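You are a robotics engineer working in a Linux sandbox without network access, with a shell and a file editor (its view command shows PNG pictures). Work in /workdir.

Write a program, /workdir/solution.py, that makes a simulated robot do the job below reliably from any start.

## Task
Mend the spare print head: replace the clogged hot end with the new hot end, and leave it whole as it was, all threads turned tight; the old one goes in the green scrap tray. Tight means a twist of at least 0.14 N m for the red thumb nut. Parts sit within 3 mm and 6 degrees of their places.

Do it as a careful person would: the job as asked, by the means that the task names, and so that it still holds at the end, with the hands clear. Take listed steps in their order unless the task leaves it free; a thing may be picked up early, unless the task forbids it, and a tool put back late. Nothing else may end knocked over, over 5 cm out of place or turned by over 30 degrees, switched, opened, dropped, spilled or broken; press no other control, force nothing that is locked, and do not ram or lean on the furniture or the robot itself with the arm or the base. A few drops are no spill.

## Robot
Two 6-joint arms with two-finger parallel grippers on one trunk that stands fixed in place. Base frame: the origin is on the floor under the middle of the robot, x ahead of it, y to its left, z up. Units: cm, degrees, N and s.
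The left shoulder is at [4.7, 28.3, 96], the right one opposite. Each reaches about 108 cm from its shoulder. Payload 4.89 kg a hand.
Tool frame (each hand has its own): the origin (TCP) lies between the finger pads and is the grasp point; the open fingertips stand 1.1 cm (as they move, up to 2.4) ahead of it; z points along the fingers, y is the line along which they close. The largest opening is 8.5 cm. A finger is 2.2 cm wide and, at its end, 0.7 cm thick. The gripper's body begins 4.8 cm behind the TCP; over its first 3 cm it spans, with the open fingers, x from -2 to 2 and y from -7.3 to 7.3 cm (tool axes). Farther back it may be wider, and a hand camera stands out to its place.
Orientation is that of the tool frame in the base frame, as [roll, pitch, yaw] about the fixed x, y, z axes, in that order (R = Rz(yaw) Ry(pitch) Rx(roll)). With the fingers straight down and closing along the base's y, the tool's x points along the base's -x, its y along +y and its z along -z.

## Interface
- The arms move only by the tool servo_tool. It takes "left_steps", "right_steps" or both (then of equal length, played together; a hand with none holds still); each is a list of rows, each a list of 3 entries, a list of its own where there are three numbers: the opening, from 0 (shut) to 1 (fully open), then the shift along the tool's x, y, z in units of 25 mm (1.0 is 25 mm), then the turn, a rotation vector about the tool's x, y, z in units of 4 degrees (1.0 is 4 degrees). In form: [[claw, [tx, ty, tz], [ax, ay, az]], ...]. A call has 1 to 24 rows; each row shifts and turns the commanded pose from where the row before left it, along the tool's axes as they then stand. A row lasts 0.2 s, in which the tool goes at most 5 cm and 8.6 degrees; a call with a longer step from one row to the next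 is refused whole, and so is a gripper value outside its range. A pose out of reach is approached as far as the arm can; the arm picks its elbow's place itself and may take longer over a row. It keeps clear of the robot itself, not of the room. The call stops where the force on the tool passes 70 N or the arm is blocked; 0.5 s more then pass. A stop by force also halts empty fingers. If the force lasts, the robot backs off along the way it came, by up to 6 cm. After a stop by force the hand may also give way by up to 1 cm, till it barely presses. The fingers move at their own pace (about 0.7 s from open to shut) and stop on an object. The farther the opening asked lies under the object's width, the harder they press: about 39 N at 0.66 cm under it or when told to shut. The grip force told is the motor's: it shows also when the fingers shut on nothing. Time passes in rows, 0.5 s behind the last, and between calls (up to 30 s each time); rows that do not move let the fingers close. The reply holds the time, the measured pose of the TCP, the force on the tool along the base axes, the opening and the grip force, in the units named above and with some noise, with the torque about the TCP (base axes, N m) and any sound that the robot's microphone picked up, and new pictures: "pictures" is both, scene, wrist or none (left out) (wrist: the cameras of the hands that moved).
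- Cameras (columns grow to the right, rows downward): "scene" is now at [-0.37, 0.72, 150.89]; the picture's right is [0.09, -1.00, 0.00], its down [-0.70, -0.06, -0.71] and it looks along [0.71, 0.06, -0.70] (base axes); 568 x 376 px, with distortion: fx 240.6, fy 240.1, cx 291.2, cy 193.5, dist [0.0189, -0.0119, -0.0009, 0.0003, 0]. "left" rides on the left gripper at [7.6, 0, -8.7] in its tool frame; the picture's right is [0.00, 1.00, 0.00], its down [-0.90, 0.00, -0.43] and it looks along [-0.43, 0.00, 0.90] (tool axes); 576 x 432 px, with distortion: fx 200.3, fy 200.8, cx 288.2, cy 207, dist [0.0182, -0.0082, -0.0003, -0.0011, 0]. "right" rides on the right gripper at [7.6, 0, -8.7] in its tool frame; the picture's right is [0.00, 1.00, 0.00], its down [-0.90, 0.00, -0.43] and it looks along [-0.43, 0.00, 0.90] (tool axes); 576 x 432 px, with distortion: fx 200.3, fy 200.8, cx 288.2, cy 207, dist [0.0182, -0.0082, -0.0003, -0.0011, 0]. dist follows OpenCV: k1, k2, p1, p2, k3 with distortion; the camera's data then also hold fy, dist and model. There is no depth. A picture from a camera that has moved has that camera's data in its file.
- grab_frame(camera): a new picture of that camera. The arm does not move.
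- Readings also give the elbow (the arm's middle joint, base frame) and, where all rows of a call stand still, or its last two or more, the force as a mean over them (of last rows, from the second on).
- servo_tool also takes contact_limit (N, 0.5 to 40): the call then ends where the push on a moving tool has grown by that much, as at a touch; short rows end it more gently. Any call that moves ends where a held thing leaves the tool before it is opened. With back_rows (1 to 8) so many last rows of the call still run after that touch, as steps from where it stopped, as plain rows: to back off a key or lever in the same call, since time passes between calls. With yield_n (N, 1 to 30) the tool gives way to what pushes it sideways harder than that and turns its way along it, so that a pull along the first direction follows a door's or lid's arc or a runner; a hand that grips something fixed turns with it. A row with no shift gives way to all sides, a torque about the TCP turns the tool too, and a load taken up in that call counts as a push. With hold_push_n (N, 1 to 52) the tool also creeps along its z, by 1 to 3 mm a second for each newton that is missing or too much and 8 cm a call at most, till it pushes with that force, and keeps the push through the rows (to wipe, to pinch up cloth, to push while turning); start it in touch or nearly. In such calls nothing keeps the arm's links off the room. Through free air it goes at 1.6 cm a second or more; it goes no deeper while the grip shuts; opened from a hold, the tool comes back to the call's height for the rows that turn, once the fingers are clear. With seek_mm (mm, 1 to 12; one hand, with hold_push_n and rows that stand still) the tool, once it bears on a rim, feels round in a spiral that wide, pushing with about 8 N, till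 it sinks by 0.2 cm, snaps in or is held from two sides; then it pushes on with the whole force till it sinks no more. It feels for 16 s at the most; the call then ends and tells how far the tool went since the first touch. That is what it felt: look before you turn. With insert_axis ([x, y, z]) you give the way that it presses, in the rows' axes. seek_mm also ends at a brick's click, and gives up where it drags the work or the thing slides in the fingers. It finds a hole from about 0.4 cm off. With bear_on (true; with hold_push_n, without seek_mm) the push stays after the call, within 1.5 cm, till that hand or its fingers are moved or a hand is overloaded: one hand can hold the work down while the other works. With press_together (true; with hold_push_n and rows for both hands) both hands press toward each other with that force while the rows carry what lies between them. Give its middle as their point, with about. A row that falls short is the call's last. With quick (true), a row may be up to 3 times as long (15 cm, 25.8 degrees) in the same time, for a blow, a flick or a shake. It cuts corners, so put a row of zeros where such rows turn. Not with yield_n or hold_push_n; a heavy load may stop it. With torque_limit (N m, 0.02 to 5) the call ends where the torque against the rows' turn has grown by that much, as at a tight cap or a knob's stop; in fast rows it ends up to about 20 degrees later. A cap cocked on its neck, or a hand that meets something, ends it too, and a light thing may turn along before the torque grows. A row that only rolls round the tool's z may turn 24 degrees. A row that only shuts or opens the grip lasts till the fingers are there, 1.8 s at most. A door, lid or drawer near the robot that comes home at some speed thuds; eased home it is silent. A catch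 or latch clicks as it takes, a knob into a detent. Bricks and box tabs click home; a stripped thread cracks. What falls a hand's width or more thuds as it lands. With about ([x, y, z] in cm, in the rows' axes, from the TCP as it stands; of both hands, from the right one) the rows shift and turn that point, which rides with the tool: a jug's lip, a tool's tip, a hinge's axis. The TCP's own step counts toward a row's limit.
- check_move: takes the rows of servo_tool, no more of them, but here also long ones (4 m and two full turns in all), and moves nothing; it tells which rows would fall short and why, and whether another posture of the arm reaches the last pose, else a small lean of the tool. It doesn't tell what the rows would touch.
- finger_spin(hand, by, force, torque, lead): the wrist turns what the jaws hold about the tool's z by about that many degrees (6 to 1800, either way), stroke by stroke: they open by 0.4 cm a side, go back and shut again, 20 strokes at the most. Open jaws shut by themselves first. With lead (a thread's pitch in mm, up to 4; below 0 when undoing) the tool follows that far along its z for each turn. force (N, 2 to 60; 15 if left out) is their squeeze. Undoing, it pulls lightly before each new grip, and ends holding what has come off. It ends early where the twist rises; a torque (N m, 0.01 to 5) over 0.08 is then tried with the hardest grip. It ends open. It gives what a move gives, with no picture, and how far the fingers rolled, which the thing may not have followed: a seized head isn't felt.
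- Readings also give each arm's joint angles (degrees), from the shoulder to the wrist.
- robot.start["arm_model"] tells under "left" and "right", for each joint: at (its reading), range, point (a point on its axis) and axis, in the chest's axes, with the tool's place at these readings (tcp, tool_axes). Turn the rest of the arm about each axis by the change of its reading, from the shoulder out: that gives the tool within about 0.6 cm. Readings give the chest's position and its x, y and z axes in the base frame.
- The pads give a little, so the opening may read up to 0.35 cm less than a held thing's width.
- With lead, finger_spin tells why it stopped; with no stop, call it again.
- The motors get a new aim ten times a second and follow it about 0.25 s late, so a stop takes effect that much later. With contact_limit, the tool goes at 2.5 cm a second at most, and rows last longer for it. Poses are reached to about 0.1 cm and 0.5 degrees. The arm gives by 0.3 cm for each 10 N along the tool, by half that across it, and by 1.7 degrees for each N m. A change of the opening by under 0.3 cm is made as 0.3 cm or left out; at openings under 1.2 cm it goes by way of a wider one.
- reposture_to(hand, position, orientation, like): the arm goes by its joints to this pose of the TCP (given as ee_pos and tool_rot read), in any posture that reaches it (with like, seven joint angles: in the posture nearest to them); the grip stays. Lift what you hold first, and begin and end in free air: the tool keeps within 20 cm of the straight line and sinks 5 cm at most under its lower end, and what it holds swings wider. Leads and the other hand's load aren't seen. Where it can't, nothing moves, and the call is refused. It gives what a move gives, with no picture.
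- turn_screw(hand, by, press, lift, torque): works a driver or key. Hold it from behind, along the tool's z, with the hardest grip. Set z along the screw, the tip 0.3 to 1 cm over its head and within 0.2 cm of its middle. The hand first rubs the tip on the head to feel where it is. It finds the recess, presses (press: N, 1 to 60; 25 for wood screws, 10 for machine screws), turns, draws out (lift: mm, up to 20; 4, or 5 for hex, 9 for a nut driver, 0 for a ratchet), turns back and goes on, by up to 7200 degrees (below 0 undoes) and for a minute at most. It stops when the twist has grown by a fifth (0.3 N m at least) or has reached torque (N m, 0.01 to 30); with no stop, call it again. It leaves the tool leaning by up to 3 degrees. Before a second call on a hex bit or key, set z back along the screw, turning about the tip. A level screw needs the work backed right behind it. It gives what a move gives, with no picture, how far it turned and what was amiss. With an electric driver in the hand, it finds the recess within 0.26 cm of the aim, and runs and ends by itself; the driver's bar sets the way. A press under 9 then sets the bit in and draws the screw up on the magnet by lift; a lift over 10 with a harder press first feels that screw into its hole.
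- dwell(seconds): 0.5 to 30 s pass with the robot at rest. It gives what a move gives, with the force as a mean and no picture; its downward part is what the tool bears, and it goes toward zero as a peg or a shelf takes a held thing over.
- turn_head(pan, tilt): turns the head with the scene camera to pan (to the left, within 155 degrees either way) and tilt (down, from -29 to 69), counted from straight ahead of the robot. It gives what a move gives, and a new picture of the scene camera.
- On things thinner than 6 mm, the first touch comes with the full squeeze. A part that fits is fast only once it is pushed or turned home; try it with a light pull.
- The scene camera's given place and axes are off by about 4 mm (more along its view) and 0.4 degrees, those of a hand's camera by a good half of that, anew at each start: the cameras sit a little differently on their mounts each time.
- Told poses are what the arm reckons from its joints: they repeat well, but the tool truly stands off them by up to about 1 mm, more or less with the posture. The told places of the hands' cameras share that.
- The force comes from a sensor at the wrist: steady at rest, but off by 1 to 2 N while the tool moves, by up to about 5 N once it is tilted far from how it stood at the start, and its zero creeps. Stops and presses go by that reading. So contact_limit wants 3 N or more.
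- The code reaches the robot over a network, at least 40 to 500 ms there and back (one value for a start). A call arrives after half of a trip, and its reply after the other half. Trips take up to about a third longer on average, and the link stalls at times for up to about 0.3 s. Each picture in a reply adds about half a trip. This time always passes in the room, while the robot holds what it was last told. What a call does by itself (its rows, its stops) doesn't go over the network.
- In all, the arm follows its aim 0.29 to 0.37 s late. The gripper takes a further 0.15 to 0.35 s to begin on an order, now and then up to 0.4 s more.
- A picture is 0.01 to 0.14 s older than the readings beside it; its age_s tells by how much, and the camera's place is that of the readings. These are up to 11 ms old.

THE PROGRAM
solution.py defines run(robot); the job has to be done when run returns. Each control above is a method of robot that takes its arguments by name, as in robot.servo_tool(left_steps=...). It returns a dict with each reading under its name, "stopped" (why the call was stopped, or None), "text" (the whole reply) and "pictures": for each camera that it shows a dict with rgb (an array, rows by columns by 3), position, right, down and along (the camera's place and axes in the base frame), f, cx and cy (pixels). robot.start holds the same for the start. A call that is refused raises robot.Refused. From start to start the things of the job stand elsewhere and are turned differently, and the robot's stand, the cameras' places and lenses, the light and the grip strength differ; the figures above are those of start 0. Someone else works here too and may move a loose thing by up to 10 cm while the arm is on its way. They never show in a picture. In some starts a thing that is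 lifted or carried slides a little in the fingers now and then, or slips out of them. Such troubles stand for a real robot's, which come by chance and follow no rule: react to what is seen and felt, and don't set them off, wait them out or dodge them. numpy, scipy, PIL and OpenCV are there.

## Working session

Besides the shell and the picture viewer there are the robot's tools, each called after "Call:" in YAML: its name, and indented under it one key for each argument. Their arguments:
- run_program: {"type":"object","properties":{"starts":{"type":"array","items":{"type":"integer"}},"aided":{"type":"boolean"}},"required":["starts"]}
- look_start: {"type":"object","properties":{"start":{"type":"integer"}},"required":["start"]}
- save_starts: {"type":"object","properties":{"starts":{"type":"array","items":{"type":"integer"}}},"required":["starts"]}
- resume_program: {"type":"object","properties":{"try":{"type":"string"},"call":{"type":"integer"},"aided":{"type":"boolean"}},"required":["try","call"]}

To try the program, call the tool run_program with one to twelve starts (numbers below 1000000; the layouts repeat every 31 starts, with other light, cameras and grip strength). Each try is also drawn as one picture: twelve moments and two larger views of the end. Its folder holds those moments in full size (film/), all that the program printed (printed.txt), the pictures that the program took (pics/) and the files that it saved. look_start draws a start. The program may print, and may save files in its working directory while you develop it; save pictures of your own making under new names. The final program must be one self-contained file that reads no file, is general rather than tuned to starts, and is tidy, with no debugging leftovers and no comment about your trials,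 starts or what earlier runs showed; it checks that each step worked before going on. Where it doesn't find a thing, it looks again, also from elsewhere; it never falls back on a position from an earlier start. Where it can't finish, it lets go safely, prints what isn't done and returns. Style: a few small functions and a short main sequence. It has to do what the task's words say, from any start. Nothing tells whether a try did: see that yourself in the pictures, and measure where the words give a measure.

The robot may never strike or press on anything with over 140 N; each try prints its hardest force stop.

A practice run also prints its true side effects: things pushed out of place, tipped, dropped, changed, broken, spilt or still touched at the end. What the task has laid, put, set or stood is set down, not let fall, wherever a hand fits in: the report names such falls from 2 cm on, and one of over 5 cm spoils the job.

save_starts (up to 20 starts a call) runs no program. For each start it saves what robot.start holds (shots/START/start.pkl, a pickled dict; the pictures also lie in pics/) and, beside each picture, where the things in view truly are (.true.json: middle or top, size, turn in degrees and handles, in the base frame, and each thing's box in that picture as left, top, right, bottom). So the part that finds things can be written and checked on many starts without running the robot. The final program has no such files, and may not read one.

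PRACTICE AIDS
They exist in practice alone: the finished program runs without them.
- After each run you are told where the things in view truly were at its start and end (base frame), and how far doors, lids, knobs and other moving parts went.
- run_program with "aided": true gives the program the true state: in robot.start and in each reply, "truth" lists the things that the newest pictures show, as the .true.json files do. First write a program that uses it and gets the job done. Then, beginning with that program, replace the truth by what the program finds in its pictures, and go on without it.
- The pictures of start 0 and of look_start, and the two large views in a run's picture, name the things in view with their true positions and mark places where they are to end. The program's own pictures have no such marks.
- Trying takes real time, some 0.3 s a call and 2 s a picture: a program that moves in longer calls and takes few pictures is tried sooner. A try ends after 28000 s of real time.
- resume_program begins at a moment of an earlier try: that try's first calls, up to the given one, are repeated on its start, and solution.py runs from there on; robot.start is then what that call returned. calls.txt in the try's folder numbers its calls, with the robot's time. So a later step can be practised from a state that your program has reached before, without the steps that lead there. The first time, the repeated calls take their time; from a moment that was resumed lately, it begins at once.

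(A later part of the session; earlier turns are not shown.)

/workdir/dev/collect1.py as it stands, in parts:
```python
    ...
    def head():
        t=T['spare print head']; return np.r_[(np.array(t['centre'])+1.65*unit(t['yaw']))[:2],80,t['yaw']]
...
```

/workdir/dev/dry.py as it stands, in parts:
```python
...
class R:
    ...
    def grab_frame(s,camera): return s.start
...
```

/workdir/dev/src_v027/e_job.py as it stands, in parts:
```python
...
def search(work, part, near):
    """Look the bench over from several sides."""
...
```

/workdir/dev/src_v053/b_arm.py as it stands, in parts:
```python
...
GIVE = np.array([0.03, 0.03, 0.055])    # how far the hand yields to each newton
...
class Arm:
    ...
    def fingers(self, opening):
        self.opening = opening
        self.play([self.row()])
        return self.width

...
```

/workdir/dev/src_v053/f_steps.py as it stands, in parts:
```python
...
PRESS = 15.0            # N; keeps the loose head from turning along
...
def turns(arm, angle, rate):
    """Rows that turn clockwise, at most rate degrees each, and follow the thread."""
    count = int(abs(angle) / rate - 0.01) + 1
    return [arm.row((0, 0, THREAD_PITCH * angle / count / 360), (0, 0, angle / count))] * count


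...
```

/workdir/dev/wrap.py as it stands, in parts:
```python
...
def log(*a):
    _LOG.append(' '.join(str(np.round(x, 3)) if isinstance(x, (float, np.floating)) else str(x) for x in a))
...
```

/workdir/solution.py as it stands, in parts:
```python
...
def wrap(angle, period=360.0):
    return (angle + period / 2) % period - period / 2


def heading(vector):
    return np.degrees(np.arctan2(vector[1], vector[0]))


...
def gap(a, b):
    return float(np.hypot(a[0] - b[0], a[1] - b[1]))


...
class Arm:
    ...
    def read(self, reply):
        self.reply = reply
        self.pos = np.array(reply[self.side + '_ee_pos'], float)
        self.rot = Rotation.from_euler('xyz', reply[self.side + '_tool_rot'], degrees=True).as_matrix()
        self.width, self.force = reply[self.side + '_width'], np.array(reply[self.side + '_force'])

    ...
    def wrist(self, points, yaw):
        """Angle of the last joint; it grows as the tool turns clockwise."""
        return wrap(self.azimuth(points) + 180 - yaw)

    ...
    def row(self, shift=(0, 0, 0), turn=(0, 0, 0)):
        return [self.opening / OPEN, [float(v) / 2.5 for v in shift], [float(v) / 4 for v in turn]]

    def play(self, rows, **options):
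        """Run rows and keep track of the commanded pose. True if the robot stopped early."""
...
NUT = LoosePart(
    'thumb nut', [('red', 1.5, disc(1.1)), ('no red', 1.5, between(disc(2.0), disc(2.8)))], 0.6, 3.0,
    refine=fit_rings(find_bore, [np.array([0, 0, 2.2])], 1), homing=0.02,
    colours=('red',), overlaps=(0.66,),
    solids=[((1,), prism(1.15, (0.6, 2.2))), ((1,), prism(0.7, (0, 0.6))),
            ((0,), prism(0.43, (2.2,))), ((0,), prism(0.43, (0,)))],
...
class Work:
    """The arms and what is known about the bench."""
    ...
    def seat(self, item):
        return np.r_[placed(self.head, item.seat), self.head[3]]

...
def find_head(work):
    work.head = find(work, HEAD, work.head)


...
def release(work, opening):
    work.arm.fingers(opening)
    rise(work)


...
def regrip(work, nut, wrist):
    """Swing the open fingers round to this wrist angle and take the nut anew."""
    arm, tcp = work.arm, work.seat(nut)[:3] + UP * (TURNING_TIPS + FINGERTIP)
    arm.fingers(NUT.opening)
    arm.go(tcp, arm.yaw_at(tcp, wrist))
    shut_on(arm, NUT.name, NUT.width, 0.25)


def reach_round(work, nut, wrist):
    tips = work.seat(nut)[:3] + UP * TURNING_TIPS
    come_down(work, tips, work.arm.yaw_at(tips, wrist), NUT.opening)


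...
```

```bash
cd /workdir && grep -n "STEP put_on" runs/053_start110/log.txt; tail -48 runs/053_start110/log.txt | cut -c1-200; cat dev/wrap.py
```

```text
327:STEP put_on new hot end
380:STEP put_on fan shroud
443:STEP put_on thumb nut
546:STEP put_on thumb nut
#402 t808.3 r n14 {'torque_limit': 0.08} [74.47, -2.94, 88.36] [179.7, -0.2, 37.6] j6 162.4 w 2.16 F [0.8, 3.2, 2.7] Mz 0.04  aim [-0.03 -0.05 -0.01]
#403 t809.4 r n1  [74.48, -3.06, 88.28] [180.0, 0.3, 38.0] j6 161.9 w 3.04 F [1.4, 0.2, 0.8] Mz 0.02  aim [-0.04  0.07  0.07]
#404 t813.1 r n15  [74.47, -3.01, 88.35] [180.0, 0.1, 2.0] j6 -162.1 w 3.04 F [1.3, -0.2, 0.4] Mz 0.01  aim [-0.05  0.01  0.08]
#405 t814.4 r n1  [74.47, -2.99, 88.36] [180.0, 0.1, 2.0] j6 -162.1 w 2.16 F [1.4, 0.5, 0.7] Mz 0.03  aim [-0.02 -0.02  0.03]
#406 t817.9 r n14 {'torque_limit': 0.08} [74.46, -2.99, 88.29] [-180.0, -0.2, 38.0] j6 161.9 w 2.12 F [1.0, 1.2, 3.3] Mz 0.02  aim [-0.01 -0.02  0.01]
#407 t819.1 r n1  [74.46, -2.98, 88.22] [-180.0, -0.2, 37.9] j6 161.9 w 3.04 F [1.4, 0.1, 0.5] Mz 0.0  aim [-0.01 -0.03  0.08]
#408 t822.8 r n15  [74.4, -3.06, 88.29] [-179.9, -0.2, 2.1] j6 -162.3 w 3.04 F [1.5, 0.2, 0.2] Mz 0.01  aim [0.02 0.06 0.14]
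#409 t824.1 r n1  [74.41, -3.05, 88.3] [-179.8, -0.2, 2.1] j6 -162.2 w 2.12 F [1.2, 0.7, 0.2] Mz 0.01  aim [-0.01 -0.01 -0.01]
#410 t828.1 r n14 {'torque_limit': 0.08} [74.41, -3.03, 88.24] [-179.9, -0.2, 38.0] j6 161.8 w 2.12 F [1.3, 0.3, 0.3] Mz 0.03  aim [-0.01 -0.03 -0.04]
#411 t829.4 r n1  [74.41, -3.03, 88.24] [-179.9, -0.2, 38.0] j6 161.8 w 3.04 F [1.1, 0.5, 0.5] Mz 0.01  aim [-0.01 -0.03 -0.04]
#412 t833.1 r n15  [74.42, -3.02, 88.45] [179.9, 0.0, 2.0] j6 -162.1 w 3.04 F [1.3, -0.2, 0.2] Mz 0.0  aim [ 0.    0.02 -0.02]
#413 t834.5 r n1  [74.42, -3.03, 88.45] [179.9, 0.0, 1.9] j6 -162.0 w 2.12 F [1.4, -0.7, 0.1] Mz 0.01  aim [ 0.    0.02 -0.01]
#414 t838.8 r n14 {'torque_limit': 0.08} [74.41, -3.03, 88.35] [179.9, -0.1, 37.9] j6 162.0 w 2.12 F [1.4, -0.2, 3.1] Mz 0.03  aim [0.01 0.02 0.  ]
#415 t840.1 r n1  [74.43, -3.02, 88.25] [179.9, -0.1, 37.9] j6 162.0 w 3.04 F [1.1, 0.1, 0.8] Mz 0.03  aim [-0.01  0.01  0.1 ]
#416 t843.8 r n15  [74.44, -2.98, 88.42] [180.0, 0.1, 2.2] j6 -162.3 w 3.04 F [1.0, 0.2, 0.3] Mz 0.0  aim [-0.02 -0.02  0.01]
#417 t845.1 r n1  [74.44, -3.0, 88.41] [180.0, 0.1, 2.1] j6 -162.2 w 2.12 F [1.2, -1.1, 0.5] Mz 0.01  aim [-0.01  0.01  0.02]
#418 t849.8 r n14 {'torque_limit': 0.08} [74.45, -2.99, 88.33] [180.0, -0.1, 38.0] j6 161.9 w 2.12 F [1.5, -0.2, 3.2] Mz 0.04  aim [-0.02 -0.    0.01]
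#419 t851.0 r n1  [74.46, -2.98, 88.22] [180.0, -0.1, 37.9] j6 161.9 w 3.04 F [1.0, 0.3, 1.0] Mz 0.02  aim [-0.03 -0.01  0.12]
#420 t854.7 r n15  [74.46, -2.94, 88.34] [-179.8, 0.3, 1.8] j6 -161.9 w 3.04 F [1.0, 0.1, 0.0] Mz 0.01  aim [-0.04 -0.06  0.09]
#421 t856.0 r n1  [74.46, -2.96, 88.36] [-179.8, 0.3, 1.7] j6 -161.9 w 2.12 F [1.1, -1.5, 0.6] Mz 0.02  aim [-0.02 -0.01  0.02]
#422 t860.3 r n14 {'torque_limit': 0.08} [74.45, -2.97, 88.3] [-180.0, 0.0, 37.5] j6 162.4 w 2.12 F [1.2, 0.0, 3.5] Mz 0.03  aim [-0.01 -0.   -0.  ]
#423 t861.6 r n1  [74.46, -2.96, 88.17] [180.0, 0.0, 37.9] j6 162.0 w 3.04 F [1.0, 0.0, 0.9] Mz 0.01  aim [-0.02 -0.01  0.13]
#424 t865.2 r n15  [74.44, -2.92, 88.31] [179.9, 0.2, 1.9] j6 -162.0 w 3.04 F [0.8, -0.1, 0.4] Mz 0.0  aim [-0.02 -0.08  0.12]
#425 t866.7 r n1  [74.37, -3.04, 88.32] [180.0, -0.3, 1.9] j6 -162.0 w 2.12 F [-1.4, -0.7, 0.8] Mz 0.02  aim [0.06 0.08 0.05]
#426 t870.6 r n16 {'hold_push_n': 15.0, 'torque_limit': 0.1} [74.54, -2.94, 88.29] [-179.8, 0.3, -142.0] j6 -18.0 w 2.12 F [0.1, -0.4, 14.0] Mz 0.03  aim [-0.11 -0.02  0.04]
#427 t871.5 r n1  [74.54, -2.93, 88.29] [-179.7, 0.2, -142.1] j6 -18.0 w 2.12 F [3.6, 1.0, 2.3] Mz 0.0  aim [ 0.   -0.01  0.  ]
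#428 t872.8 r n1  [74.45, -2.99, 88.16] [-180.0, -0.3, -142.1] j6 -18.0 w 3.04 F [1.0, 0.4, 0.5] Mz 0.0  aim [0.09 0.06 0.13]
#429 t875.1 r n8  [74.27, -3.06, 88.38] [179.9, 0.2, 2.0] j6 -162.1 w 3.04 F [1.4, 0.5, 0.3] Mz 0.0  aim [0.15 0.06 0.05]
#430 t876.4 r n1  [74.27, -3.03, 88.39] [-180.0, 0.2, 2.0] j6 -162.1 w 2.12 F [1.3, 1.1, 0.4] Mz 0.02  aim [ 0.   -0.03 -0.01]
#431 t878.8 r n16 {'hold_push_n': 15.0, 'torque_limit': 0.1} [74.37, -2.83, 88.38] [179.9, 0.3, -63.3] j6 -96.8 w 2.12 F [-0.1, 0.3, 1.7] Mz -0.1 stopped in row 9 (right hand): the torque grew by the 
#432 t880.5 r n1  [74.36, -2.82, 88.41] [179.9, 0.2, -63.1] j6 -97.0 w 2.12 F [1.1, 0.5, -1.2] Mz -0.02  aim [ 0.01 -0.01 -0.03]
#433 t882.7 r n1  [74.39, -2.82, 88.43] [179.9, 0.2, -63.1] j6 -97.0 w 3.04 F [0.8, -0.1, 0.5] Mz 0.01  aim [-0.02 -0.01 -0.04]
#434 t884.1 r n4  [74.45, -3.04, 88.45] [-179.8, -0.1, 1.9] j6 -162.1 w 3.04 F [1.0, 0.1, 0.7] Mz 0.01  aim [-0.03  0.04 -0.02]
#435 t885.5 r n1  [74.47, -3.05, 88.45] [-179.9, -0.1, 2.0] j6 -162.2 w 2.2 F [0.4, -1.0, 1.3] Mz 0.0  aim [-0.03  0.03 -0.01]
#436 t888.0 r n16 {'hold_push_n': 15.0, 'torque_limit': 0.26} [74.46, -3.05, 88.43] [-179.8, -0.4, -12.3] j6 -147.9 w 2.16 F [1.3, -0.1, 2.0] Mz -0.09 stopped in row 5 (right hand): the torque grew by
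#437 t889.8 r n1  [74.49, -3.02, 88.5] [-180.0, 0.1, -12.0] j6 -148.1 w 2.16 F [-0.2, 0.0, 0.2] Mz 0.09  aim [-0.03 -0.03 -0.07]
#438 t891.7 r n1  [74.49, -3.02, 88.49] [-180.0, 0.1, -12.0] j6 -148.1 w 3.04 F [0.8, 0.3, 0.1] Mz 0.01  aim [-0.02 -0.02 -0.02]
#439 t892.8 r n2  [74.47, -3.01, 90.54] [-180.0, 0.1, -12.0] j6 -148.1 w 3.08 F [1.3, -0.2, 0.2] Mz 0.01  aim [ 0.   -0.03 -0.04]
#440 t895.5 r n10  [74.44, -3.01, 90.54] [-179.9, 0.2, 140.3] j6 59.7 w 0.0 F [1.3, 0.2, 0.6] Mz 0.0  aim [-0.02  0.01 -0.01]
#441 t896.4 r n1  [74.45, -3.01, 90.55] [-179.9, 0.2, 140.4] j6 59.6 w 0.0 F [1.3, 0.2, 0.5] Mz 0.0  aim [-0.02  0.   -0.02]
#442 t897.5 r n1 {'contact_limit': 3.5} [74.45, -3.01, 90.55] [-179.9, 0.2, 140.4] j6 59.6 w 0.0 F [1.5, 0.1, 0.4] Mz 0.0  aim [-0.03  0.01  0.  ]
#443 t901.5 r n22 {'contact_limit': 3.5} [74.45, -3.03, 89.16] [-179.9, 0.2, 140.4] j6 59.6 w 0.0 F [1.0, -0.2, 1.6] Mz 0.01 stopped in row 17 (right hand): the force on the tool changed by as much as
height thumb nut -0.59
#444 t902.4 r n1  [74.43, -3.02, 90.53] [179.7, -0.2, 140.4] j6 59.4 w 0.0 F [1.3, 0.2, 0.0] Mz 0.0  aim [ 0.02 -0.01 -0.  ]
STEP withdraw ()
#445 t903.7 r n1  [74.43, -3.01, 90.54] [179.7, -0.2, 140.4] j6 59.4 w 1.28 F [1.4, 0.5, -0.1] Mz 0.0  aim [ 0.01 -0.02 -0.01]
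#446 t905.0 r n3  [70.91, -4.34, 99.95] [179.7, -0.1, 140.4] j6 59.4 w 1.28 F [1.5, -0.1, -0.2] Mz 0.0  aim [-0.01  0.04 -0.02]
#447 t908.8 r n16  [41.92, -35.85, 114.12] [179.8, -0.2, 167.7] j6 0.3 w 1.28 F [1.5, 0.2, 0.5] Mz 0.01  aim [ 0.08 -0.15 -0.12]


# ================= development wrapper =================
import pickle, time, traceback
np.set_printoptions(precision=2, suppress=True, linewidth=220)
_LOG = []
def log(*a):
    _LOG.append(' '.join(str(np.round(x, 3)) if isinstance(x, (float, np.floating)) else str(x) for x in a))
class Proxy:
    def __init__(s, robot):
        s.r = robot; s.start = robot.start; s.n = 0; s.T = {}; s.Refused = robot.Refused; s.t = 0; s.pics = []; s.last = None
        s.truth(robot.start)
    def note(s, *a):
        k = max(i for i, l in enumerate(_LOG[-12:], max(len(_LOG) - 12, 0)) if l.startswith('#'))
        _LOG[k] += ' '.join(map(str, a))
    def truth(s, r):
        seen = []
        if bool(r.get('truth')) != s.T.get('has'): s.T['has'] = bool(r.get('truth')); log('   TRUTH given', s.T['has'], str(r.get('truth'))[:80])
        for t in r.get('truth') or []:
            if 'centre' not in t: continue
            v = (tuple(t['centre']), t.get('yaw'), t.get('tilt'))
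            if t['name'] == 'red thumb nut': seen.append(v); continue
            if t['name'] in s.T and s.T[t['name']] != v: log('   TRUTH', t['name'], s.T[t['name']], '->', v)
            elif t['name'] not in s.T and t['name'] in ('spare print head', 'new hot end', 'green scrap tray'): log('   TRUTH', t['name'], v)
            s.T[t['name']] = v
        if seen and any(v not in s.T.get('nuts', []) for v in seen): log('   TRUTH nuts', seen); s.T['nuts'] = seen
    def __getattr__(s, name):
        def call(**kw):
            r = getattr(s.r, name)(**kw); s.n += 1
            if name == 'grab_frame':
                log('#%d pic %s' % (s.n, kw['camera']))
            else:
                side = 'left' if 'left_steps' in kw else 'right'
                rows = kw.get(side + '_steps', [])
                o = {k: v for k, v in kw.items() if 'steps' not in k}
                text = r['text']; extra = [l for l in text.split('\n') if any(w in l.lower() for w in ('sound', 'hear', 'short', 'reach', 'felt', 'seek', 'sank'))]
                s.t = r['time']; s.last = np.array(r[side + '_ee_pos'])
                log('#%d t%.1f %s n%d' % (s.n, r['time'], side[0], len(rows)), o or '', r[side + '_ee_pos'], r[side + '_tool_rot'], 'j6', r[side + '_joint angles'][-1], 'w', r[side + '_width'], 'F', r[side + '_force'], 'Mz', r[side + '_moment'][2], r['stopped'] or '', extra or '')
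            s.truth(r)
            return r
        return call
_run = run
def run(robot):
    p = Proxy(robot); t0 = time.process_time()
    try:
        _run(p)
    except Exception:
        print(traceback.format_exc()[-1500:]); log(traceback.format_exc())
    finally:
        open('log.txt', 'w').write('\n'.join(_LOG) + '\n')
        print('calls', p.n, 'time', p.t, 'cpu', round(time.process_time() - t0))
```

```bash
cd /workdir && cat > dev/mkcurve.py <<'E'
import re, sys, glob
run, stop, plan = sys.argv[1:4]
vec = lambda l: [float(v) for v in l.split('[')[1].split(']')[0].split()]
for l in open('/workdir/runs/%s/log.txt' % run):
    if l.startswith('STEP ' + stop): break
    m = re.match(r'#(\d+) (?:t\S+ ([lr]))?', l)
    if m: n = int(m[1]); side = m[2] or side
    if l.startswith('calibrate'): mount = vec(l)[:6]
    if l.startswith('inspect print head ['): head = vec(l)
    if l.startswith('height thumb nut') and 'dz' not in dir(): dz = float(l.split()[-1]) + 0.6
if stop == 'take_off': head[2] = float(sys.argv[4])
code = 'STATE = %r\nPLAN = %s\n' % (dict(side=side, mount=mount, head=head), plan) + '''
def truths(work, nut):
    r = work.robot.grab_frame(camera=work.arm.side)
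    T = r['truth']; seat = work.seat(nut)
    n = [t for t in T if t['name'] == 'red thumb nut' and gap(t['centre'], seat) < 2]
    h = [t for t in T if t['name'] == 'spare print head']
    return (n[0]['yaw'] if n else None), (h[0]['yaw'] if h else None), n
def run(robot):
    robot.start['pictures'] = {s: robot.grab_frame(camera=s)['pictures'][s] for s in ('left', 'right')}
    work = Work(robot)
    arm = work.main = work.arm = work.left if STATE['side'] == 'l' else work.right
    work.head = np.array(STATE['head']); arm.mount = np.array(STATE['mount'])
    for k, legs in PLAN:
        nut = work.nuts[k]
        find_head(work)
        ny, hy, n = truths(work, nut); print('nut', k, n, 'head', hy)
        tips = work.seat(nut)[:3]
        w = arm.wrist(tips, ny); w = wrap(w + 18, 36)     # fingers close along yaw + 90
        reach_round(work, nut, w); regrip(work, nut, w)
        print('width', arm.width, 'Mz', arm.reply[arm.side + '_moment'][2])
        y0 = heading(arm.rot[:, 0])
        for step, count in legs:
            out = []
            for _ in range(count):
                down = float(np.clip((15 - arm.force[2]) * 0.03, -0.1, 0.25))
                arm.play([arm.row((0, 0, down), (0, 0, step))] + [arm.row()] * 3)
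                a, h, _ = truths(work, nut)
                out.append('%.0f:%s/%s:%.2f' % (wrap(y0 - heading(arm.rot[:, 0])), None if a is None else int(wrap(ny - a)), None if h is None else int(wrap(hy - h)), arm.reply[arm.side + '_moment'][2]))
                if abs(arm.reply[arm.side + '_moment'][2]) > 0.6: break
            print(step, 'hand:nut/head:Mz', ' '.join(out), 'Fz', arm.force[2], 'w', arm.width)
        arm.aim, arm.aim_rot = arm.pos, arm.rot
        release(work, NUT.opening)
    find_head(work)
'''
src = ''.join(open(f).read() for f in sorted(glob.glob('/workdir/src/[a-f]_*.py')))
open('/workdir/solution.py', 'w').write(src + code + open('/workdir/dev/wrap.py').read())
print('call', n, head)
E
grep -n "inspect print head\|calibrate\|^height" runs/053_start110/log.txt | head -8 | cut -c1-150
python dev/mkcurve.py 053_start110 take_off "[(0,[(-1.5,26),(1.5,44),(-1.5,30)]),(1,[(1.5,20),(-1.5,30)])]" 79.93
```

```text
10:inspect print head None [0.53, 0.57, 0.39, 0.97]
15:inspect print head [ 76.92  -0.57  80.   315.34] [0.98, 0.98, 0.98, 0.97]
20:inspect print head [ 76.92  -0.55  80.   315.33] [0.98, 0.98, 0.99, 0.98]
25:inspect print head [ 76.9   -0.58  80.   315.29] [0.98, 0.98, 0.98, 0.98]
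30:height thumb nut -0.67
44:calibrate 12 [-0.12  0.09 -0.37 -0.2  -0.23 -0.11  0.08  0.27  0.04] [0.11 0.22 0.51]
96:inspect print head [ 76.95  -0.3   79.93 315.32] [0.99, 0.98, 0.99, 0.99]
115:inspect print head [ 76.99  -0.32  79.93 315.33] [0.98, 0.98, 0.99, 0.98]
call 49 [76.9, -0.58, 79.93, 315.29]
```

Call:
resume_program:
  try: "053_start110"
  call: 49
  aided: true

```text
start 110: the program ran to its end; ended at 334 s after 324 calls; force stops 0; side effects: none; picture: runs/055_start110/film.png
truly, at the start (base frame, cm): spare print head middle [75.7, 0.9, 83.0], turned -45.0 degrees; new hot end middle [68.2, -4.9, 81.1], turned -36.0 degrees; fan shroud middle [76.9, -0.3, 83.6], turned -45.0 degrees; red thumb nut middle [74.3, -2.9, 85.7], turned -45.0 degrees; red thumb nut middle [79.4, 2.2, 85.7], turned -45.0 degrees; clogged hot end middle [77.3, -0.7, 83.0], turned -45.0 degrees; green scrap tray top [61.5, 11.3, 80.4], turned -45.0 degrees; cross screwdriver middle [62.9, 46.0, 92.5], turned 39.0 degrees; green scrap tray middle [61.5, 11.3, 81.1], turned -45.0 degrees; red spare gear middle [70.7, 26.2, 80.7], turned -5.0 degrees; blue spare gear middle [77.1, 24.7, 80.7], turned -25.0 degrees; yellow spare gear middle [77.8, 18.4, 80.7], turned -45.0 degrees; dryer heat dial middle [88.8, 21.7, 84.2], turned to 0.0 degrees (shut 0.0, open 240.0); wiping cloth middle [45.5, 62.2, 91.3], its own corners [[28.5, 62.5, 91.3], [44.6, 45.6, 91.4], [61.7, 61.8, 91.3], [45.6, 78.6, 91.3]], 100% lying open; printed case lid middle [85.9, 12.4, 80.8], turned -41.0 degrees
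truly, at the end (base frame, cm): spare print head middle [75.8, 0.9, 83.0], turned -44.0 degrees; new hot end middle [68.2, -4.9, 81.1], turned -36.0 degrees; fan shroud middle [77.0, -0.2, 83.6], turned -44.0 degrees; red thumb nut middle [74.5, -2.8, 85.7], turned -13.0 degrees; red thumb nut middle [79.5, 2.4, 85.7], turned -10.0 degrees; clogged hot end middle [77.4, -0.6, 83.0], turned -44.0 degrees; green scrap tray top [61.5, 11.3, 80.4], turned -45.0 degrees; printed case lid middle [85.9, 12.4, 80.8], turned -41.0 degrees; green scrap tray middle [61.5, 11.3, 81.1], turned -45.0 degrees; yellow spare gear middle [77.8, 18.4, 80.7], turned -45.0 degrees; dryer heat dial middle [88.8, 21.7, 84.2], turned to 0.0 degrees (shut 0.0, open 240.0); blue spare gear middle [77.1, 24.7, 80.7], turned -25.0 degrees; half printed block middle [96.5, 9.5, 80.6], turned -17.0 degrees; dryer start button middle [93.9, 17.6, 84.5], slid to -0.0 (shut 0.0, open 0.2); red spare gear middle [70.7, 26.2, 80.7], turned -5.0 degrees; white calibration cube middle [101.1, 10.6, 81.0], turned -37.0 degrees
truly, parts that move: dryer heat dial turns from 0 (shut) to 240 (open) degrees: 0 at the start, 0 to 0 on the way, 0 at the end; dryer start button slides from 0 (shut) to 2 (open) mm: -0 at the start, -0 to -0 on the way, -0 at the end
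-3:-3/0:-0.07 -4:-4/0:-0.04 -6:-5/0:-0.04 -7:-7/0:-0.09 -9:-8/0:-0.05 -10:-10/0:-0.02 -12:-11/0:-0.02 -13:-13/-1:-0.03 -15:-14/-1:-0.02 -16:-15/-1:0.00 -18:-17/-1:0.01 -19:-18/-1:-0.01 -21:-20/-1:0.03 -22:-21/-1:0.00 -24:-23/-1:0.01 -25:-24/-1:-0.01 -27:-26/-1:0.00 -28:-27/-1:0.00 -30:-29/-1:-0.01 -31:-30/-1:0.00 -33:-32/-1:-0.01 -34:-33/-1:0.00 -36:-34/-1:0.01 -37:-36/-1:0.00 -39:-37/-1:-0.01 Fz 14.7 w 2.24
1.5 hand:nut/head:Mz -37:-36/-1:0.03 -36:-34/-1:0.03 -34:-33/-1:0.03 -33:-31/-1:0.02 -32:-30/-1:0.03 -30:-28/-1:0.03 -28:-27/-1:0.03 -27:-26/-1:0.03 -26:-24/-1:0.02 -24:-23/-1:0.02 -22:-21/-1:0.01 -21:-19/-1:0.02 -19:-18/-1:0.04 -18:-16/-1:0.04 -16:-15/-1:0.03 -15:-13/-1:0.05 -14:-12/-1:0.06 -12:-11/-1:0.07 -11:-9/-1:0.07 -9:-8/-1:0.06 -7:-6/-1:0.09 -6:-5/-1:0.10 -5:-4/-1:0.08 -3:-2/-1:0.13 -2:-1/-1:0.10 -0:0/-1:0.10 1:2/-1:0.12 3:3/-1:0.12 5:3/-1:0.14 6:3/-1:0.06 7:3/-1:0.12 9:4/-1:0.13 10:4/-1:0.05 12:4/-1:0.06 14:4/-1:0.03 15:4/-1:0.04 17:4/-1:-0.01 18:4/-1:-0.01 20:4/-1:0.04 21:4/-1:0.11 22:4/-1:0.12 24:5/-1:-0.01 25:6/-1:0.17 27:7/-1:0.21 Fz 15.4 w 2.12
-1.5 hand:nut/head:Mz 26:7/-1:-0.09 24:6/-1:-0.11 23:5/-1:-0.10 22:4/-1:-0.15 20:3/-1:-0.09 18:1/-1:-0.08 17:0/-1:-0.04 16:-2/-1:-0.09 14:-3/-1:-0.05 12:-4/-1:-0.08 11:-6/-1:-0.08 10:-7/-1:-0.02 8:-9/-1:-0.04 7:-10/-1:-0.04 5:-12/-1:-0.04 3:-14/-1:-0.02 2:-15/-1:-0.02 0:-17/-1:-0.01 -1:-18/-1:-0.03 -2:-20/-1:-0.03 -4:-21/-1:-0.01 -6:-23/-1:-0.03 -7:-24/-1:-0.03 -9:-26/-1:-0.02 -10:-27/-1:-0.02 -12:-29/-1:-0.01 -13:-31/-1:-0.03 -15:-32/-1:-0.02 -16:-34/-1:-0.01 -18:-35/-1:-0.01 Fz 14.7 w 2.12
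nut 1 [{'name': 'red thumb nut', 'centre': [74.5, -2.8, 85.7], 'size': [2.2, 2.1, 2.2], 'yaw': -44.0, 'tilt': 0, 'foot_top_z': [84.6, 86.8]}] head -44.0
width 2.24 Mz 0.04
1.5 hand:nut/head:Mz 1:2/0:0.09 3:3/0:0.15 4:4/0:0.21 6:4/0:0.11 7:4/0:0.11 9:4/0:0.07 10:4/0:0.10 12:4/0:0.09 13:4/0:0.08 15:4/0:0.02 16:4/0:0.03 18:4/0:-0.04 20:4/0:0.01 21:4/0:0.10 22:5/0:0.16 24:5/0:0.14 25:6/0:0.19 27:7/0:0.16 28:8/0:0.20 30:10/0:0.18 Fz 15.0 w 2.12
-1.5 hand:nut/head:Mz 29:9/0:-0.08 27:9/0:-0.07 26:9/0:-0.09 24:7/0:-0.10 23:6/0:-0.13 21:4/0:-0.13 20:3/0:-0.07 18:2/0:-0.11 16:0/0:-0.09 15:-1/0:-0.04 14:-3/0:-0.09 12:-4/0:-0.03 11:-6/0:-0.07 9:-7/0:-0.03 8:-9/0:-0.05 6:-10/0:-0.04 5:-12/0:-0.04 3:-13/0:-0.01 2:-15/0:-0.02 0:-16/0:-0.01 -1:-18/0:-0.03 -3:-20/0:-0.02 -4:-21/0:0.03 -6:-22/0:0.02 -7:-24/0:0.02 -9:-25/0:-0.01 -10:-27/0:0.02 -12:-28/0:0.02 -13:-30/0:0.00 -15:-31/0:0.03 Fz 14.4 w 2.12
calls 324 time 333.9 cpu 4
```

```bash
cd /workdir && python - <<'E'
s=open('dev/mkcurve.py').read()
a=s.index("    for k, legs in PLAN:"); b=s.index("    find_head(work)\n'''")
new='''    for k, limits in PLAN:
        nut = work.nuts[k]
        find_head(work)
        ny, hy, n = truths(work, nut); print('nut', k, 'rel. to head', wrap(ny - hy), n[0]['centre'])
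        tips = work.seat(nut)[:3]
        reach_round(work, nut, 0)
        def flats():
            a, h, _ = truths(work, nut)
            regrip(work, nut, wrap(arm.wrist(tips, a), 36))
        for limit, rate in limits:
            for _ in range(5):
                flats(); w0, m0, y0 = arm.width, arm.reply[arm.side + '_moment'][2], heading(arm.rot[:, 0])
                arm.play(turns(arm, 24 * rate, abs(rate)), hold_push_n=PRESS, torque_limit=limit)
                stop, m1, dy = arm.reply['stopped'], arm.reply[arm.side + '_moment'][2], wrap(y0 - heading(arm.rot[:, 0]))
                arm.aim, arm.aim_rot = arm.pos - GIVE * arm.force, arm.rot
                arm.fingers(NUT.opening)
                a, h, _ = truths(work, nut)
                print('limit', limit, 'rate', rate, 'w', w0, 'Mz', m0, m1, 'hand %.0f' % dy, 'nut', wrap((ny - hy) - (a - h)), 'head', wrap(hy - h), str(stop)[:18])
                if stop or rate < 0: break
        release(work, NUT.opening)
'''
open('dev/mkcurve2.py','w').write(s[:a]+new+s[b:])
E
python dev/mkcurve2.py 053_start110 withdraw "[(0,[(0.6,-2),(0.05,1),(0.08,1),(0.11,1),(0.14,1),(0.17,1),(0.2,1),(0.23,1),(0.26,1),(0.3,1)]),(1,[(0.08,-1),(0.11,-1),(0.14,-1),(0.17,-1),(0.2,-1),(0.6,-2),(0.14,1),(0.2,1),(0.26,1)])]"
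```

```text
call 444 [76.72, -0.23, 79.93, 320.32]
```

Call:
resume_program:
  try: "053_start110"
  call: 444
  aided: true

```text
start 110: the program ran to its end; ended at 1078 s after 151 calls; force stops 0; side effects: none; picture: runs/056_start110/film.png
truly, at the start (base frame, cm): spare print head middle [75.7, 0.9, 83.0], turned -45.0 degrees; new hot end middle [68.2, -4.9, 81.1], turned -36.0 degrees; fan shroud middle [76.9, -0.3, 83.6], turned -45.0 degrees; red thumb nut middle [74.3, -2.9, 85.7], turned -45.0 degrees; red thumb nut middle [79.4, 2.2, 85.7], turned -45.0 degrees; clogged hot end middle [77.3, -0.7, 83.0], turned -45.0 degrees; green scrap tray top [61.5, 11.3, 80.4], turned -45.0 degrees; cross screwdriver middle [62.9, 46.0, 92.5], turned 39.0 degrees; green scrap tray middle [61.5, 11.3, 81.1], turned -45.0 degrees; red spare gear middle [70.7, 26.2, 80.7], turned -5.0 degrees; blue spare gear middle [77.1, 24.7, 80.7], turned -25.0 degrees; yellow spare gear middle [77.8, 18.4, 80.7], turned -45.0 degrees; dryer heat dial middle [88.8, 21.7, 84.2], turned to 0.0 degrees (shut 0.0, open 240.0); wiping cloth middle [45.5, 62.2, 91.3], its own corners [[28.5, 62.5, 91.3], [44.6, 45.6, 91.4], [61.7, 61.8, 91.3], [45.6, 78.6, 91.3]], 100% lying open; printed case lid middle [85.9, 12.4, 80.8], turned -41.0 degrees
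truly, at the end (base frame, cm): spare print head middle [75.1, 0.7, 83.0], turned -40.0 degrees; new hot end middle [76.8, -0.7, 83.0], turned -40.0 degrees; fan shroud middle [76.4, -0.3, 83.6], turned -40.0 degrees; red thumb nut middle [74.0, -3.1, 85.7], turned 178.0 degrees; red thumb nut middle [78.7, 2.4, 85.7], turned 169.0 degrees; clogged hot end middle [62.0, 11.1, 81.5], turned -45.0 degrees; green scrap tray top [61.5, 11.3, 80.4], turned -45.0 degrees; printed case lid middle [85.9, 12.4, 80.8], turned -41.0 degrees; green scrap tray middle [61.5, 11.3, 81.1], turned -45.0 degrees; yellow spare gear middle [77.8, 18.4, 80.7], turned -45.0 degrees; blue spare gear middle [77.1, 24.7, 80.7], turned -25.0 degrees; dryer heat dial middle [88.8, 21.7, 84.2], turned to 0.0 degrees (shut 0.0, open 240.0); half printed block middle [96.5, 9.5, 80.6], turned -17.0 degrees; dryer start button middle [93.9, 17.6, 84.5], slid to -0.0 (shut 0.0, open 0.2); red spare gear middle [70.7, 26.2, 80.7], turned -5.0 degrees; white calibration cube middle [101.1, 10.6, 81.0], turned -37.0 degrees
truly, parts that move: dryer heat dial turns from 0 (shut) to 240 (open) degrees: 0 at the start, 0 to 0 on the way, 0 at the end; dryer start button slides from 0 (shut) to 2 (open) mm: -0 at the start, -0 to -0 on the way, -0 at the end
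nut 0 rel. to head -147.0 [79.0, 2.6, 85.7]
limit 0.6 rate -2 w 2.12 Mz 0.03 -0.02 hand -48 nut -47.0 head 0.0 None
limit 0.05 rate 1 w 2.12 Mz 0.02 -0.01 hand 3 nut -45.0 head 4.0 stopped in row 4 (
limit 0.08 rate 1 w 2.12 Mz 0.01 -0.01 hand 20 nut -25.0 head 3.0 stopped in row 22 
limit 0.11 rate 1 w 2.12 Mz 0.01 0.03 hand 8 nut -17.0 head 2.0 stopped in row 9 (
limit 0.14 rate 1 w 2.12 Mz -0.01 -0.07 hand 4 nut -13.0 head 1.0 stopped in row 5 (
limit 0.17 rate 1 w 2.12 Mz -0.01 -0.03 hand 3 nut -10.0 head 1.0 stopped in row 4 (
limit 0.2 rate 1 w 2.12 Mz 0.01 -0.09 hand 9 nut -4.0 head 2.0 stopped in row 10 
limit 0.23 rate 1 w 2.12 Mz 0.02 -0.05 hand 2 nut -3.0 head 2.0 stopped in row 3 (
limit 0.26 rate 1 w 2.12 Mz 0.03 -0.18 hand 5 nut 1.0 head 2.0 stopped in row 7 (
limit 0.3 rate 1 w 2.12 Mz 0.01 -0.17 hand 5 nut 4.0 head 2.0 stopped in row 8 (
nut 1 rel. to head -146.0 [73.9, -3.1, 85.7]
limit 0.08 rate -1 w 2.12 Mz 0.0 0.24 hand -1 nut 0.0 head 0.0 stopped in row 2 (
limit 0.11 rate -1 w 2.12 Mz 0.06 0.24 hand -1 nut 0.0 head 0.0 stopped in row 3 (
limit 0.14 rate -1 w 2.12 Mz 0.0 0.28 hand -1 nut 0.0 head 0.0 stopped in row 3 (
limit 0.17 rate -1 w 2.12 Mz -0.04 0.25 hand -1 nut 0.0 head 0.0 stopped in row 3 (
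limit 0.2 rate -1 w 2.12 Mz 0.01 0.24 hand -1 nut 0.0 head 0.0 stopped in row 3 (
limit 0.6 rate -2 w 2.12 Mz -0.04 -0.02 hand -48 nut -46.0 head 0.0 None
limit 0.14 rate 1 w 2.12 Mz 0.02 0.05 hand 18 nut -27.0 head -1.0 stopped in row 20 
limit 0.2 rate 1 w 2.12 Mz 0.01 -0.12 hand 19 nut -9.0 head -1.0 stopped in row 21 
limit 0.26 rate 1 w 2.12 Mz -0.03 -0.14 hand 6 nut -4.0 head -1.0 stopped in row 8 (
calls 151 time 1078.0 cpu 3
```

```bash
cd /workdir && cat runs/056_start110/printed.txt | cut -c1-160
```

```text
nut 0 rel. to head -147.0 [79.0, 2.6, 85.7]
limit 0.6 rate -2 w 2.12 Mz 0.03 -0.02 hand -48 nut -47.0 head 0.0 None
limit 0.05 rate 1 w 2.12 Mz 0.02 -0.01 hand 3 nut -45.0 head 4.0 stopped in row 4 (
limit 0.08 rate 1 w 2.12 Mz 0.01 -0.01 hand 20 nut -25.0 head 3.0 stopped in row 22 
limit 0.11 rate 1 w 2.12 Mz 0.01 0.03 hand 8 nut -17.0 head 2.0 stopped in row 9 (
limit 0.14 rate 1 w 2.12 Mz -0.01 -0.07 hand 4 nut -13.0 head 1.0 stopped in row 5 (
limit 0.17 rate 1 w 2.12 Mz -0.01 -0.03 hand 3 nut -10.0 head 1.0 stopped in row 4 (
limit 0.2 rate 1 w 2.12 Mz 0.01 -0.09 hand 9 nut -4.0 head 2.0 stopped in row 10 
limit 0.23 rate 1 w 2.12 Mz 0.02 -0.05 hand 2 nut -3.0 head 2.0 stopped in row 3 (
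limit 0.26 rate 1 w 2.12 Mz 0.03 -0.18 hand 5 nut 1.0 head 2.0 stopped in row 7 (
limit 0.3 rate 1 w 2.12 Mz 0.01 -0.17 hand 5 nut 4.0 head 2.0 stopped in row 8 (
nut 1 rel. to head -146.0 [73.9, -3.1, 85.7]
limit 0.08 rate -1 w 2.12 Mz 0.0 0.24 hand -1 nut 0.0 head 0.0 stopped in row 2 (
limit 0.11 rate -1 w 2.12 Mz 0.06 0.24 hand -1 nut 0.0 head 0.0 stopped in row 3 (
limit 0.14 rate -1 w 2.12 Mz 0.0 0.28 hand -1 nut 0.0 head 0.0 stopped in row 3 (
limit 0.17 rate -1 w 2.12 Mz -0.04 0.25 hand -1 nut 0.0 head 0.0 stopped in row 3 (
limit 0.2 rate -1 w 2.12 Mz 0.01 0.24 hand -1 nut 0.0 head 0.0 stopped in row 3 (
limit 0.6 rate -2 w 2.12 Mz -0.04 -0.02 hand -48 nut -46.0 head 0.0 None
limit 0.14 rate 1 w 2.12 Mz 0.02 0.05 hand 18 nut -27.0 head -1.0 stopped in row 20 
limit 0.2 rate 1 w 2.12 Mz 0.01 -0.12 hand 19 nut -9.0 head -1.0 stopped in row 21 
limit 0.26 rate 1 w 2.12 Mz -0.03 -0.14 hand 6 nut -4.0 head -1.0 stopped in row 8 (
calls 151 time 1078.0 cpu 3
```

```bash
cd /workdir && python - <<'E'
import glob,re
rows=[]
for f in sorted(glob.glob('runs/05[013]_*/log.txt')):
    L=[l for l in open(f) if l.startswith('#')]
    g=lambda l,k: float(re.search(k+r' (-?[\d.]+)',l)[1])
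    for i,l in enumerate(L):
        if "'torque_limit': 0.26" in l and 'stopped' in l:
            rows.append((g(L[i-1],'Mz')-g(L[i-2],'Mz'),g(L[i-1],' w'),g(l,'j6')-g(L[i-1],'j6'),g(l,'Mz'),g(l,' w'),f[5:17]))
rows.sort()
for r in rows: print('%.2f w%.2f turn %.0f res %.2f w%.2f %s'%r, end=' | ')
E
```

```text
-0.07 w2.16 turn 20 res -0.21 w2.13 053_start118 | -0.07 w2.20 turn 22 res -0.14 w2.12 051_start98/ | -0.05 w2.20 turn -29 res -0.24 w2.12 050_start66/ | -0.04 w2.16 turn -23 res -0.19 w2.12 051_start85/ | -0.03 w2.19 turn 13 res -0.19 w2.19 053_start104 | -0.02 w2.16 turn -20 res -0.19 w2.12 050_start85/ | -0.02 w2.21 turn 40 res -0.22 w2.11 051_start107 | -0.02 w2.24 turn 31 res -0.21 w2.13 053_start111 | -0.02 w2.12 turn 15 res -0.21 w2.12 053_start115 | -0.02 w2.20 turn -17 res -0.14 w2.20 050_start66/ | -0.02 w2.21 turn -12 res -0.22 w2.21 050_start61/ | -0.02 w2.21 turn 41 res -0.19 w2.13 053_start112 | -0.01 w2.12 turn 13 res -0.15 w2.12 051_start96/ | -0.01 w2.20 turn 14 res -0.09 w2.16 053_start110 | -0.01 w2.20 turn 19 res -0.19 w2.20 051_start62/ | -0.01 w2.21 turn 29 res -0.13 w2.13 050_start78/ | -0.01 w2.24 turn 33 res -0.14 w2.12 050_start80/ | -0.01 w2.19 turn 26 res -0.23 w2.13 053_start118 | 0.00 w2.12 turn -18 res -0.21 w2.12 050_start85/ | 0.00 w2.19 turn 14 res -0.17 w2.19 053_start119 | 0.00 w2.20 turn 8 res -0.15 w2.20 051_start98/ | 0.00 w2.24 turn 31 res -0.18 w2.11 051_start100 | 0.01 w2.11 turn 17 res -0.21 w2.11 051_start108 | 0.01 w2.15 turn 16 res -0.12 w2.15 050_start75/ | 0.01 w2.12 turn -25 res -0.21 w2.12 050_start71/ | 0.01 w2.15 turn 21 res -0.10 w2.15 050_start75/ | 0.01 w2.16 turn -15 res -0.14 w2.16 050_start61/ | 0.01 w2.16 turn 24 res -0.23 w2.12 051_start96/ | 0.01 w2.18 turn 13 res -0.17 w2.18 053_start121 | 0.01 w2.20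 turn 16 res -0.10 w2.20 050_start72/ | 0.01 w2.21 turn 13 res -0.19 w2.21 051_start100 | 0.01 w2.21 turn 41 res -0.26 w2.11 053_start94/ | 0.01 w2.20 turn -12 res -0.14 w2.20 050_start89/ | 0.01 w2.20 turn -4 res -0.07 w2.20 050_start89/ | 0.02 w2.13 turn 15 res -0.20 w2.13 050_start67/ | 0.02 w2.19 turn 13 res -0.17 w2.19 053_start119 | 0.02 w2.11 turn 22 res -0.22 w2.11 051_start99/ | 0.02 w2.18 turn 13 res -0.11 w2.18 053_start113 | 0.02 w2.20 turn 13 res -0.20 w2.20 053_start122 | 0.02 w2.20 turn 15 res -0.13 w2.16 051_start99/ | 0.02 w2.20 turn 16 res -0.18 w2.20 053_start122 | 0.02 w2.20 turn 17 res -0.15 w2.20 050_start67/ | 0.02 w2.24 turn 32 res -0.22 w2.13 053_start111 | 0.02 w2.19 turn 6 res -0.10 w2.19 050_start80/ | 0.02 w2.20 turn 14 res -0.08 w2.20 051_start108 | 0.03 w2.11 turn 18 res -0.17 w2.11 051_start105 | 0.03 w2.12 turn 15 res -0.18 w2.12 050_start72/ | 0.03 w2.16 turn 16 res -0.06 w2.16 053_start110 | 0.03 w2.19 turn -15 res -0.13 w2.19 050_start71/ | 0.03 w2.19 turn 17 res -0.16 w2.19 051_start104 | 0.04 w2.18 turn 9 res -0.11 w2.15 053_start121 | 0.04 w2.20 turn -17 res -0.23 w2.20 050_start64/ | 0.04 w2.20 turn 27 res -0.22 w2.12 051_start101 | 0.04 w2.20 turn 30 res -0.19 w2.12 051_start101 | 0.04 w2.22 turn 33 res -0.17 w2.11 053_start114 | 0.05 w2.16 turn 16 res -0.18 w2.12 051_start62/ | 0.05 w2.25 turn 31 res -0.21 w2.13 053_start104 | 0.05 w2.15 turn 10 res -0.09 w2.15 053_start113 | 0.05 w2.16 turn -10 res -0.13 w2.16 050_start64/ | 0.05 w2.16 turn 12 res -0.11 w2.16 053_start115 | 0.05 w2.18 turn 7 res -0.10 w2.18 053_start114 | 0.05 w2.20 turn -31 res -0.16 w2.12 051_start85/ | 0.05 w2.21 turn 11 res -0.16 w2.21 050_start78/ | 0.06 w2.16 turn 14 res -0.08 w2.16 053_start112 | 0.06 w2.20 turn 16 res -0.12 w2.20 051_start105 | 0.06 w2.21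 turn 9 res -0.12 w2.21 053_start94/ | 0.07 w2.16 turn 11 res -0.10 w2.16 051_start107 | 0.07 w2.19 turn 34 res -0.23 w2.13 051_start104 | 
```

```bash
cd /workdir && P="[(k,[(0.6,-2),(0.11,1),(0.14,1),(0.2,1),(0.26,1)]+[(0.33,1),(0.4,1),(0.5,1)]*k) for k in (0,1)]"; python dev/mkcurve2.py 050_start89 withdraw "$P"
```

```text
call 602 [83.48, 12.98, 79.91, -34.07]
```

Call:
resume_program:
  try: "050_start89"
  call: 602
  aided: true

```text
start 89: the program ran to its end; ended at 1541 s after 123 calls; force stops 0; side effects: none; picture: runs/057_start89/film.png
truly, at the start (base frame, cm): spare print head middle [81.5, 14.3, 83.0], turned -27.0 degrees; new hot end middle [96.3, 5.7, 81.1], turned 105.0 degrees; fan shroud middle [82.9, 13.6, 83.6], turned -27.0 degrees; red thumb nut middle [81.3, 10.4, 85.7], turned -27.0 degrees; red thumb nut middle [84.6, 16.8, 85.7], turned -27.0 degrees; clogged hot end middle [83.5, 13.3, 83.0], turned -27.0 degrees; green scrap tray top [68.6, 25.5, 80.4], turned -45.0 degrees; cross screwdriver middle [70.0, 60.1, 92.5], turned 39.0 degrees; green scrap tray middle [68.6, 25.5, 81.1], turned -45.0 degrees; red spare gear middle [77.8, 40.3, 80.7], turned -5.0 degrees; blue spare gear middle [84.1, 38.9, 80.7], turned -25.0 degrees; yellow spare gear middle [84.9, 32.5, 80.7], turned -45.0 degrees; dryer heat dial middle [95.9, 35.8, 84.2], turned to 0.0 degrees (shut 0.0, open 240.0); printed case lid middle [93.0, 26.5, 80.8], turned -41.0 degrees; dryer start button middle [101.0, 31.7, 84.5], slid to -0.0 (shut 0.0, open 0.2)
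truly, at the end (base frame, cm): spare print head middle [82.1, 13.9, 83.0], turned -35.0 degrees; new hot end middle [84.0, 12.7, 83.0], turned -35.0 degrees; fan shroud middle [83.4, 12.9, 83.6], turned -33.0 degrees; red thumb nut middle [81.4, 10.0, 85.7], turned 171.0 degrees; red thumb nut middle [85.5, 15.9, 85.7], turned -172.0 degrees; clogged hot end middle [69.2, 25.1, 81.5], turned -45.0 degrees; green scrap tray top [68.6, 25.5, 80.4], turned -45.0 degrees; printed case lid middle [93.0, 26.5, 80.8], turned -41.0 degrees; green scrap tray middle [68.6, 25.5, 81.1], turned -45.0 degrees; yellow spare gear middle [84.9, 32.5, 80.7], turned -45.0 degrees; half printed block middle [103.6, 23.7, 80.6], turned -17.0 degrees; blue spare gear middle [84.1, 38.9, 80.7], turned -25.0 degrees; dryer heat dial middle [95.9, 35.8, 84.2], turned to 0.0 degrees (shut 0.0, open 240.0); red spare gear middle [77.8, 40.3, 80.7], turned -5.0 degrees; pliers middle [111.0, 14.5, 80.8], turned -37.0 degrees; white calibration cube middle [108.2, 24.7, 81.0], turned -37.0 degrees
truly, parts that move: dryer heat dial turns from 0 (shut) to 240 (open) degrees: 0 at the start, 0 to 0 on the way, 0 at the end; dryer start button slides from 0 (shut) to 2 (open) mm: -0 at the start, -0 to -0 on the way, -0 at the end
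nut 0 rel. to head -137.0 [85.6, 15.9, 85.7]
limit 0.6 rate -2 w 2.11 Mz 0.02 0.0 hand -47 nut -48.0 head 1.0 None
limit 0.11 rate 1 w 2.11 Mz 0.08 0.1 hand 24 nut -24.0 head 2.0 None
limit 0.11 rate 1 w 2.11 Mz 0.05 -0.04 hand 5 nut -19.0 head 1.0 stopped in row 7 (
limit 0.14 rate 1 w 2.11 Mz 0.09 -0.07 hand 12 nut -7.0 head 0.0 stopped in row 13 
limit 0.2 rate 1 w 2.11 Mz -0.02 -0.1 hand 1 nut -7.0 head 0.0 stopped in row 3 (
limit 0.26 rate 1 w 2.11 Mz 0.08 -0.11 hand 10 nut 1.0 head 0.0 stopped in row 13 
nut 1 rel. to head -138.0 [81.4, 10.0, 85.7]
limit 0.6 rate -2 w 2.11 Mz 0.05 0.02 hand -48 nut -46.0 head 0.0 None
limit 0.11 rate 1 w 2.11 Mz 0.04 -0.01 hand 18 nut -29.0 head 0.0 stopped in row 19 
limit 0.14 rate 1 w 2.11 Mz 0.05 0.01 hand 17 nut -13.0 head 0.0 stopped in row 19 
limit 0.2 rate 1 w 2.11 Mz 0.01 0.04 hand 4 nut -9.0 head 0.0 stopped in row 6 (
limit 0.26 rate 1 w 2.11 Mz 0.07 -0.15 hand 8 nut -3.0 head 0.0 stopped in row 10 
limit 0.33 rate 1 w 2.11 Mz 0.03 -0.1 hand 12 nut 6.0 head 0.0 stopped in row 15 
limit 0.4 rate 1 w 2.11 Mz 0.07 -0.05 hand 12 nut 12.0 head 0.0 stopped in row 14 
limit 0.5 rate 1 w 2.11 Mz 0.04 0.21 hand 24 nut 14.0 head 1.0 None
limit 0.5 rate 1 w 2.11 Mz 0.13 -0.07 hand 9 nut 16.0 head 1.0 stopped in row 12 
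calls 123 time 1540.8 cpu 3
```

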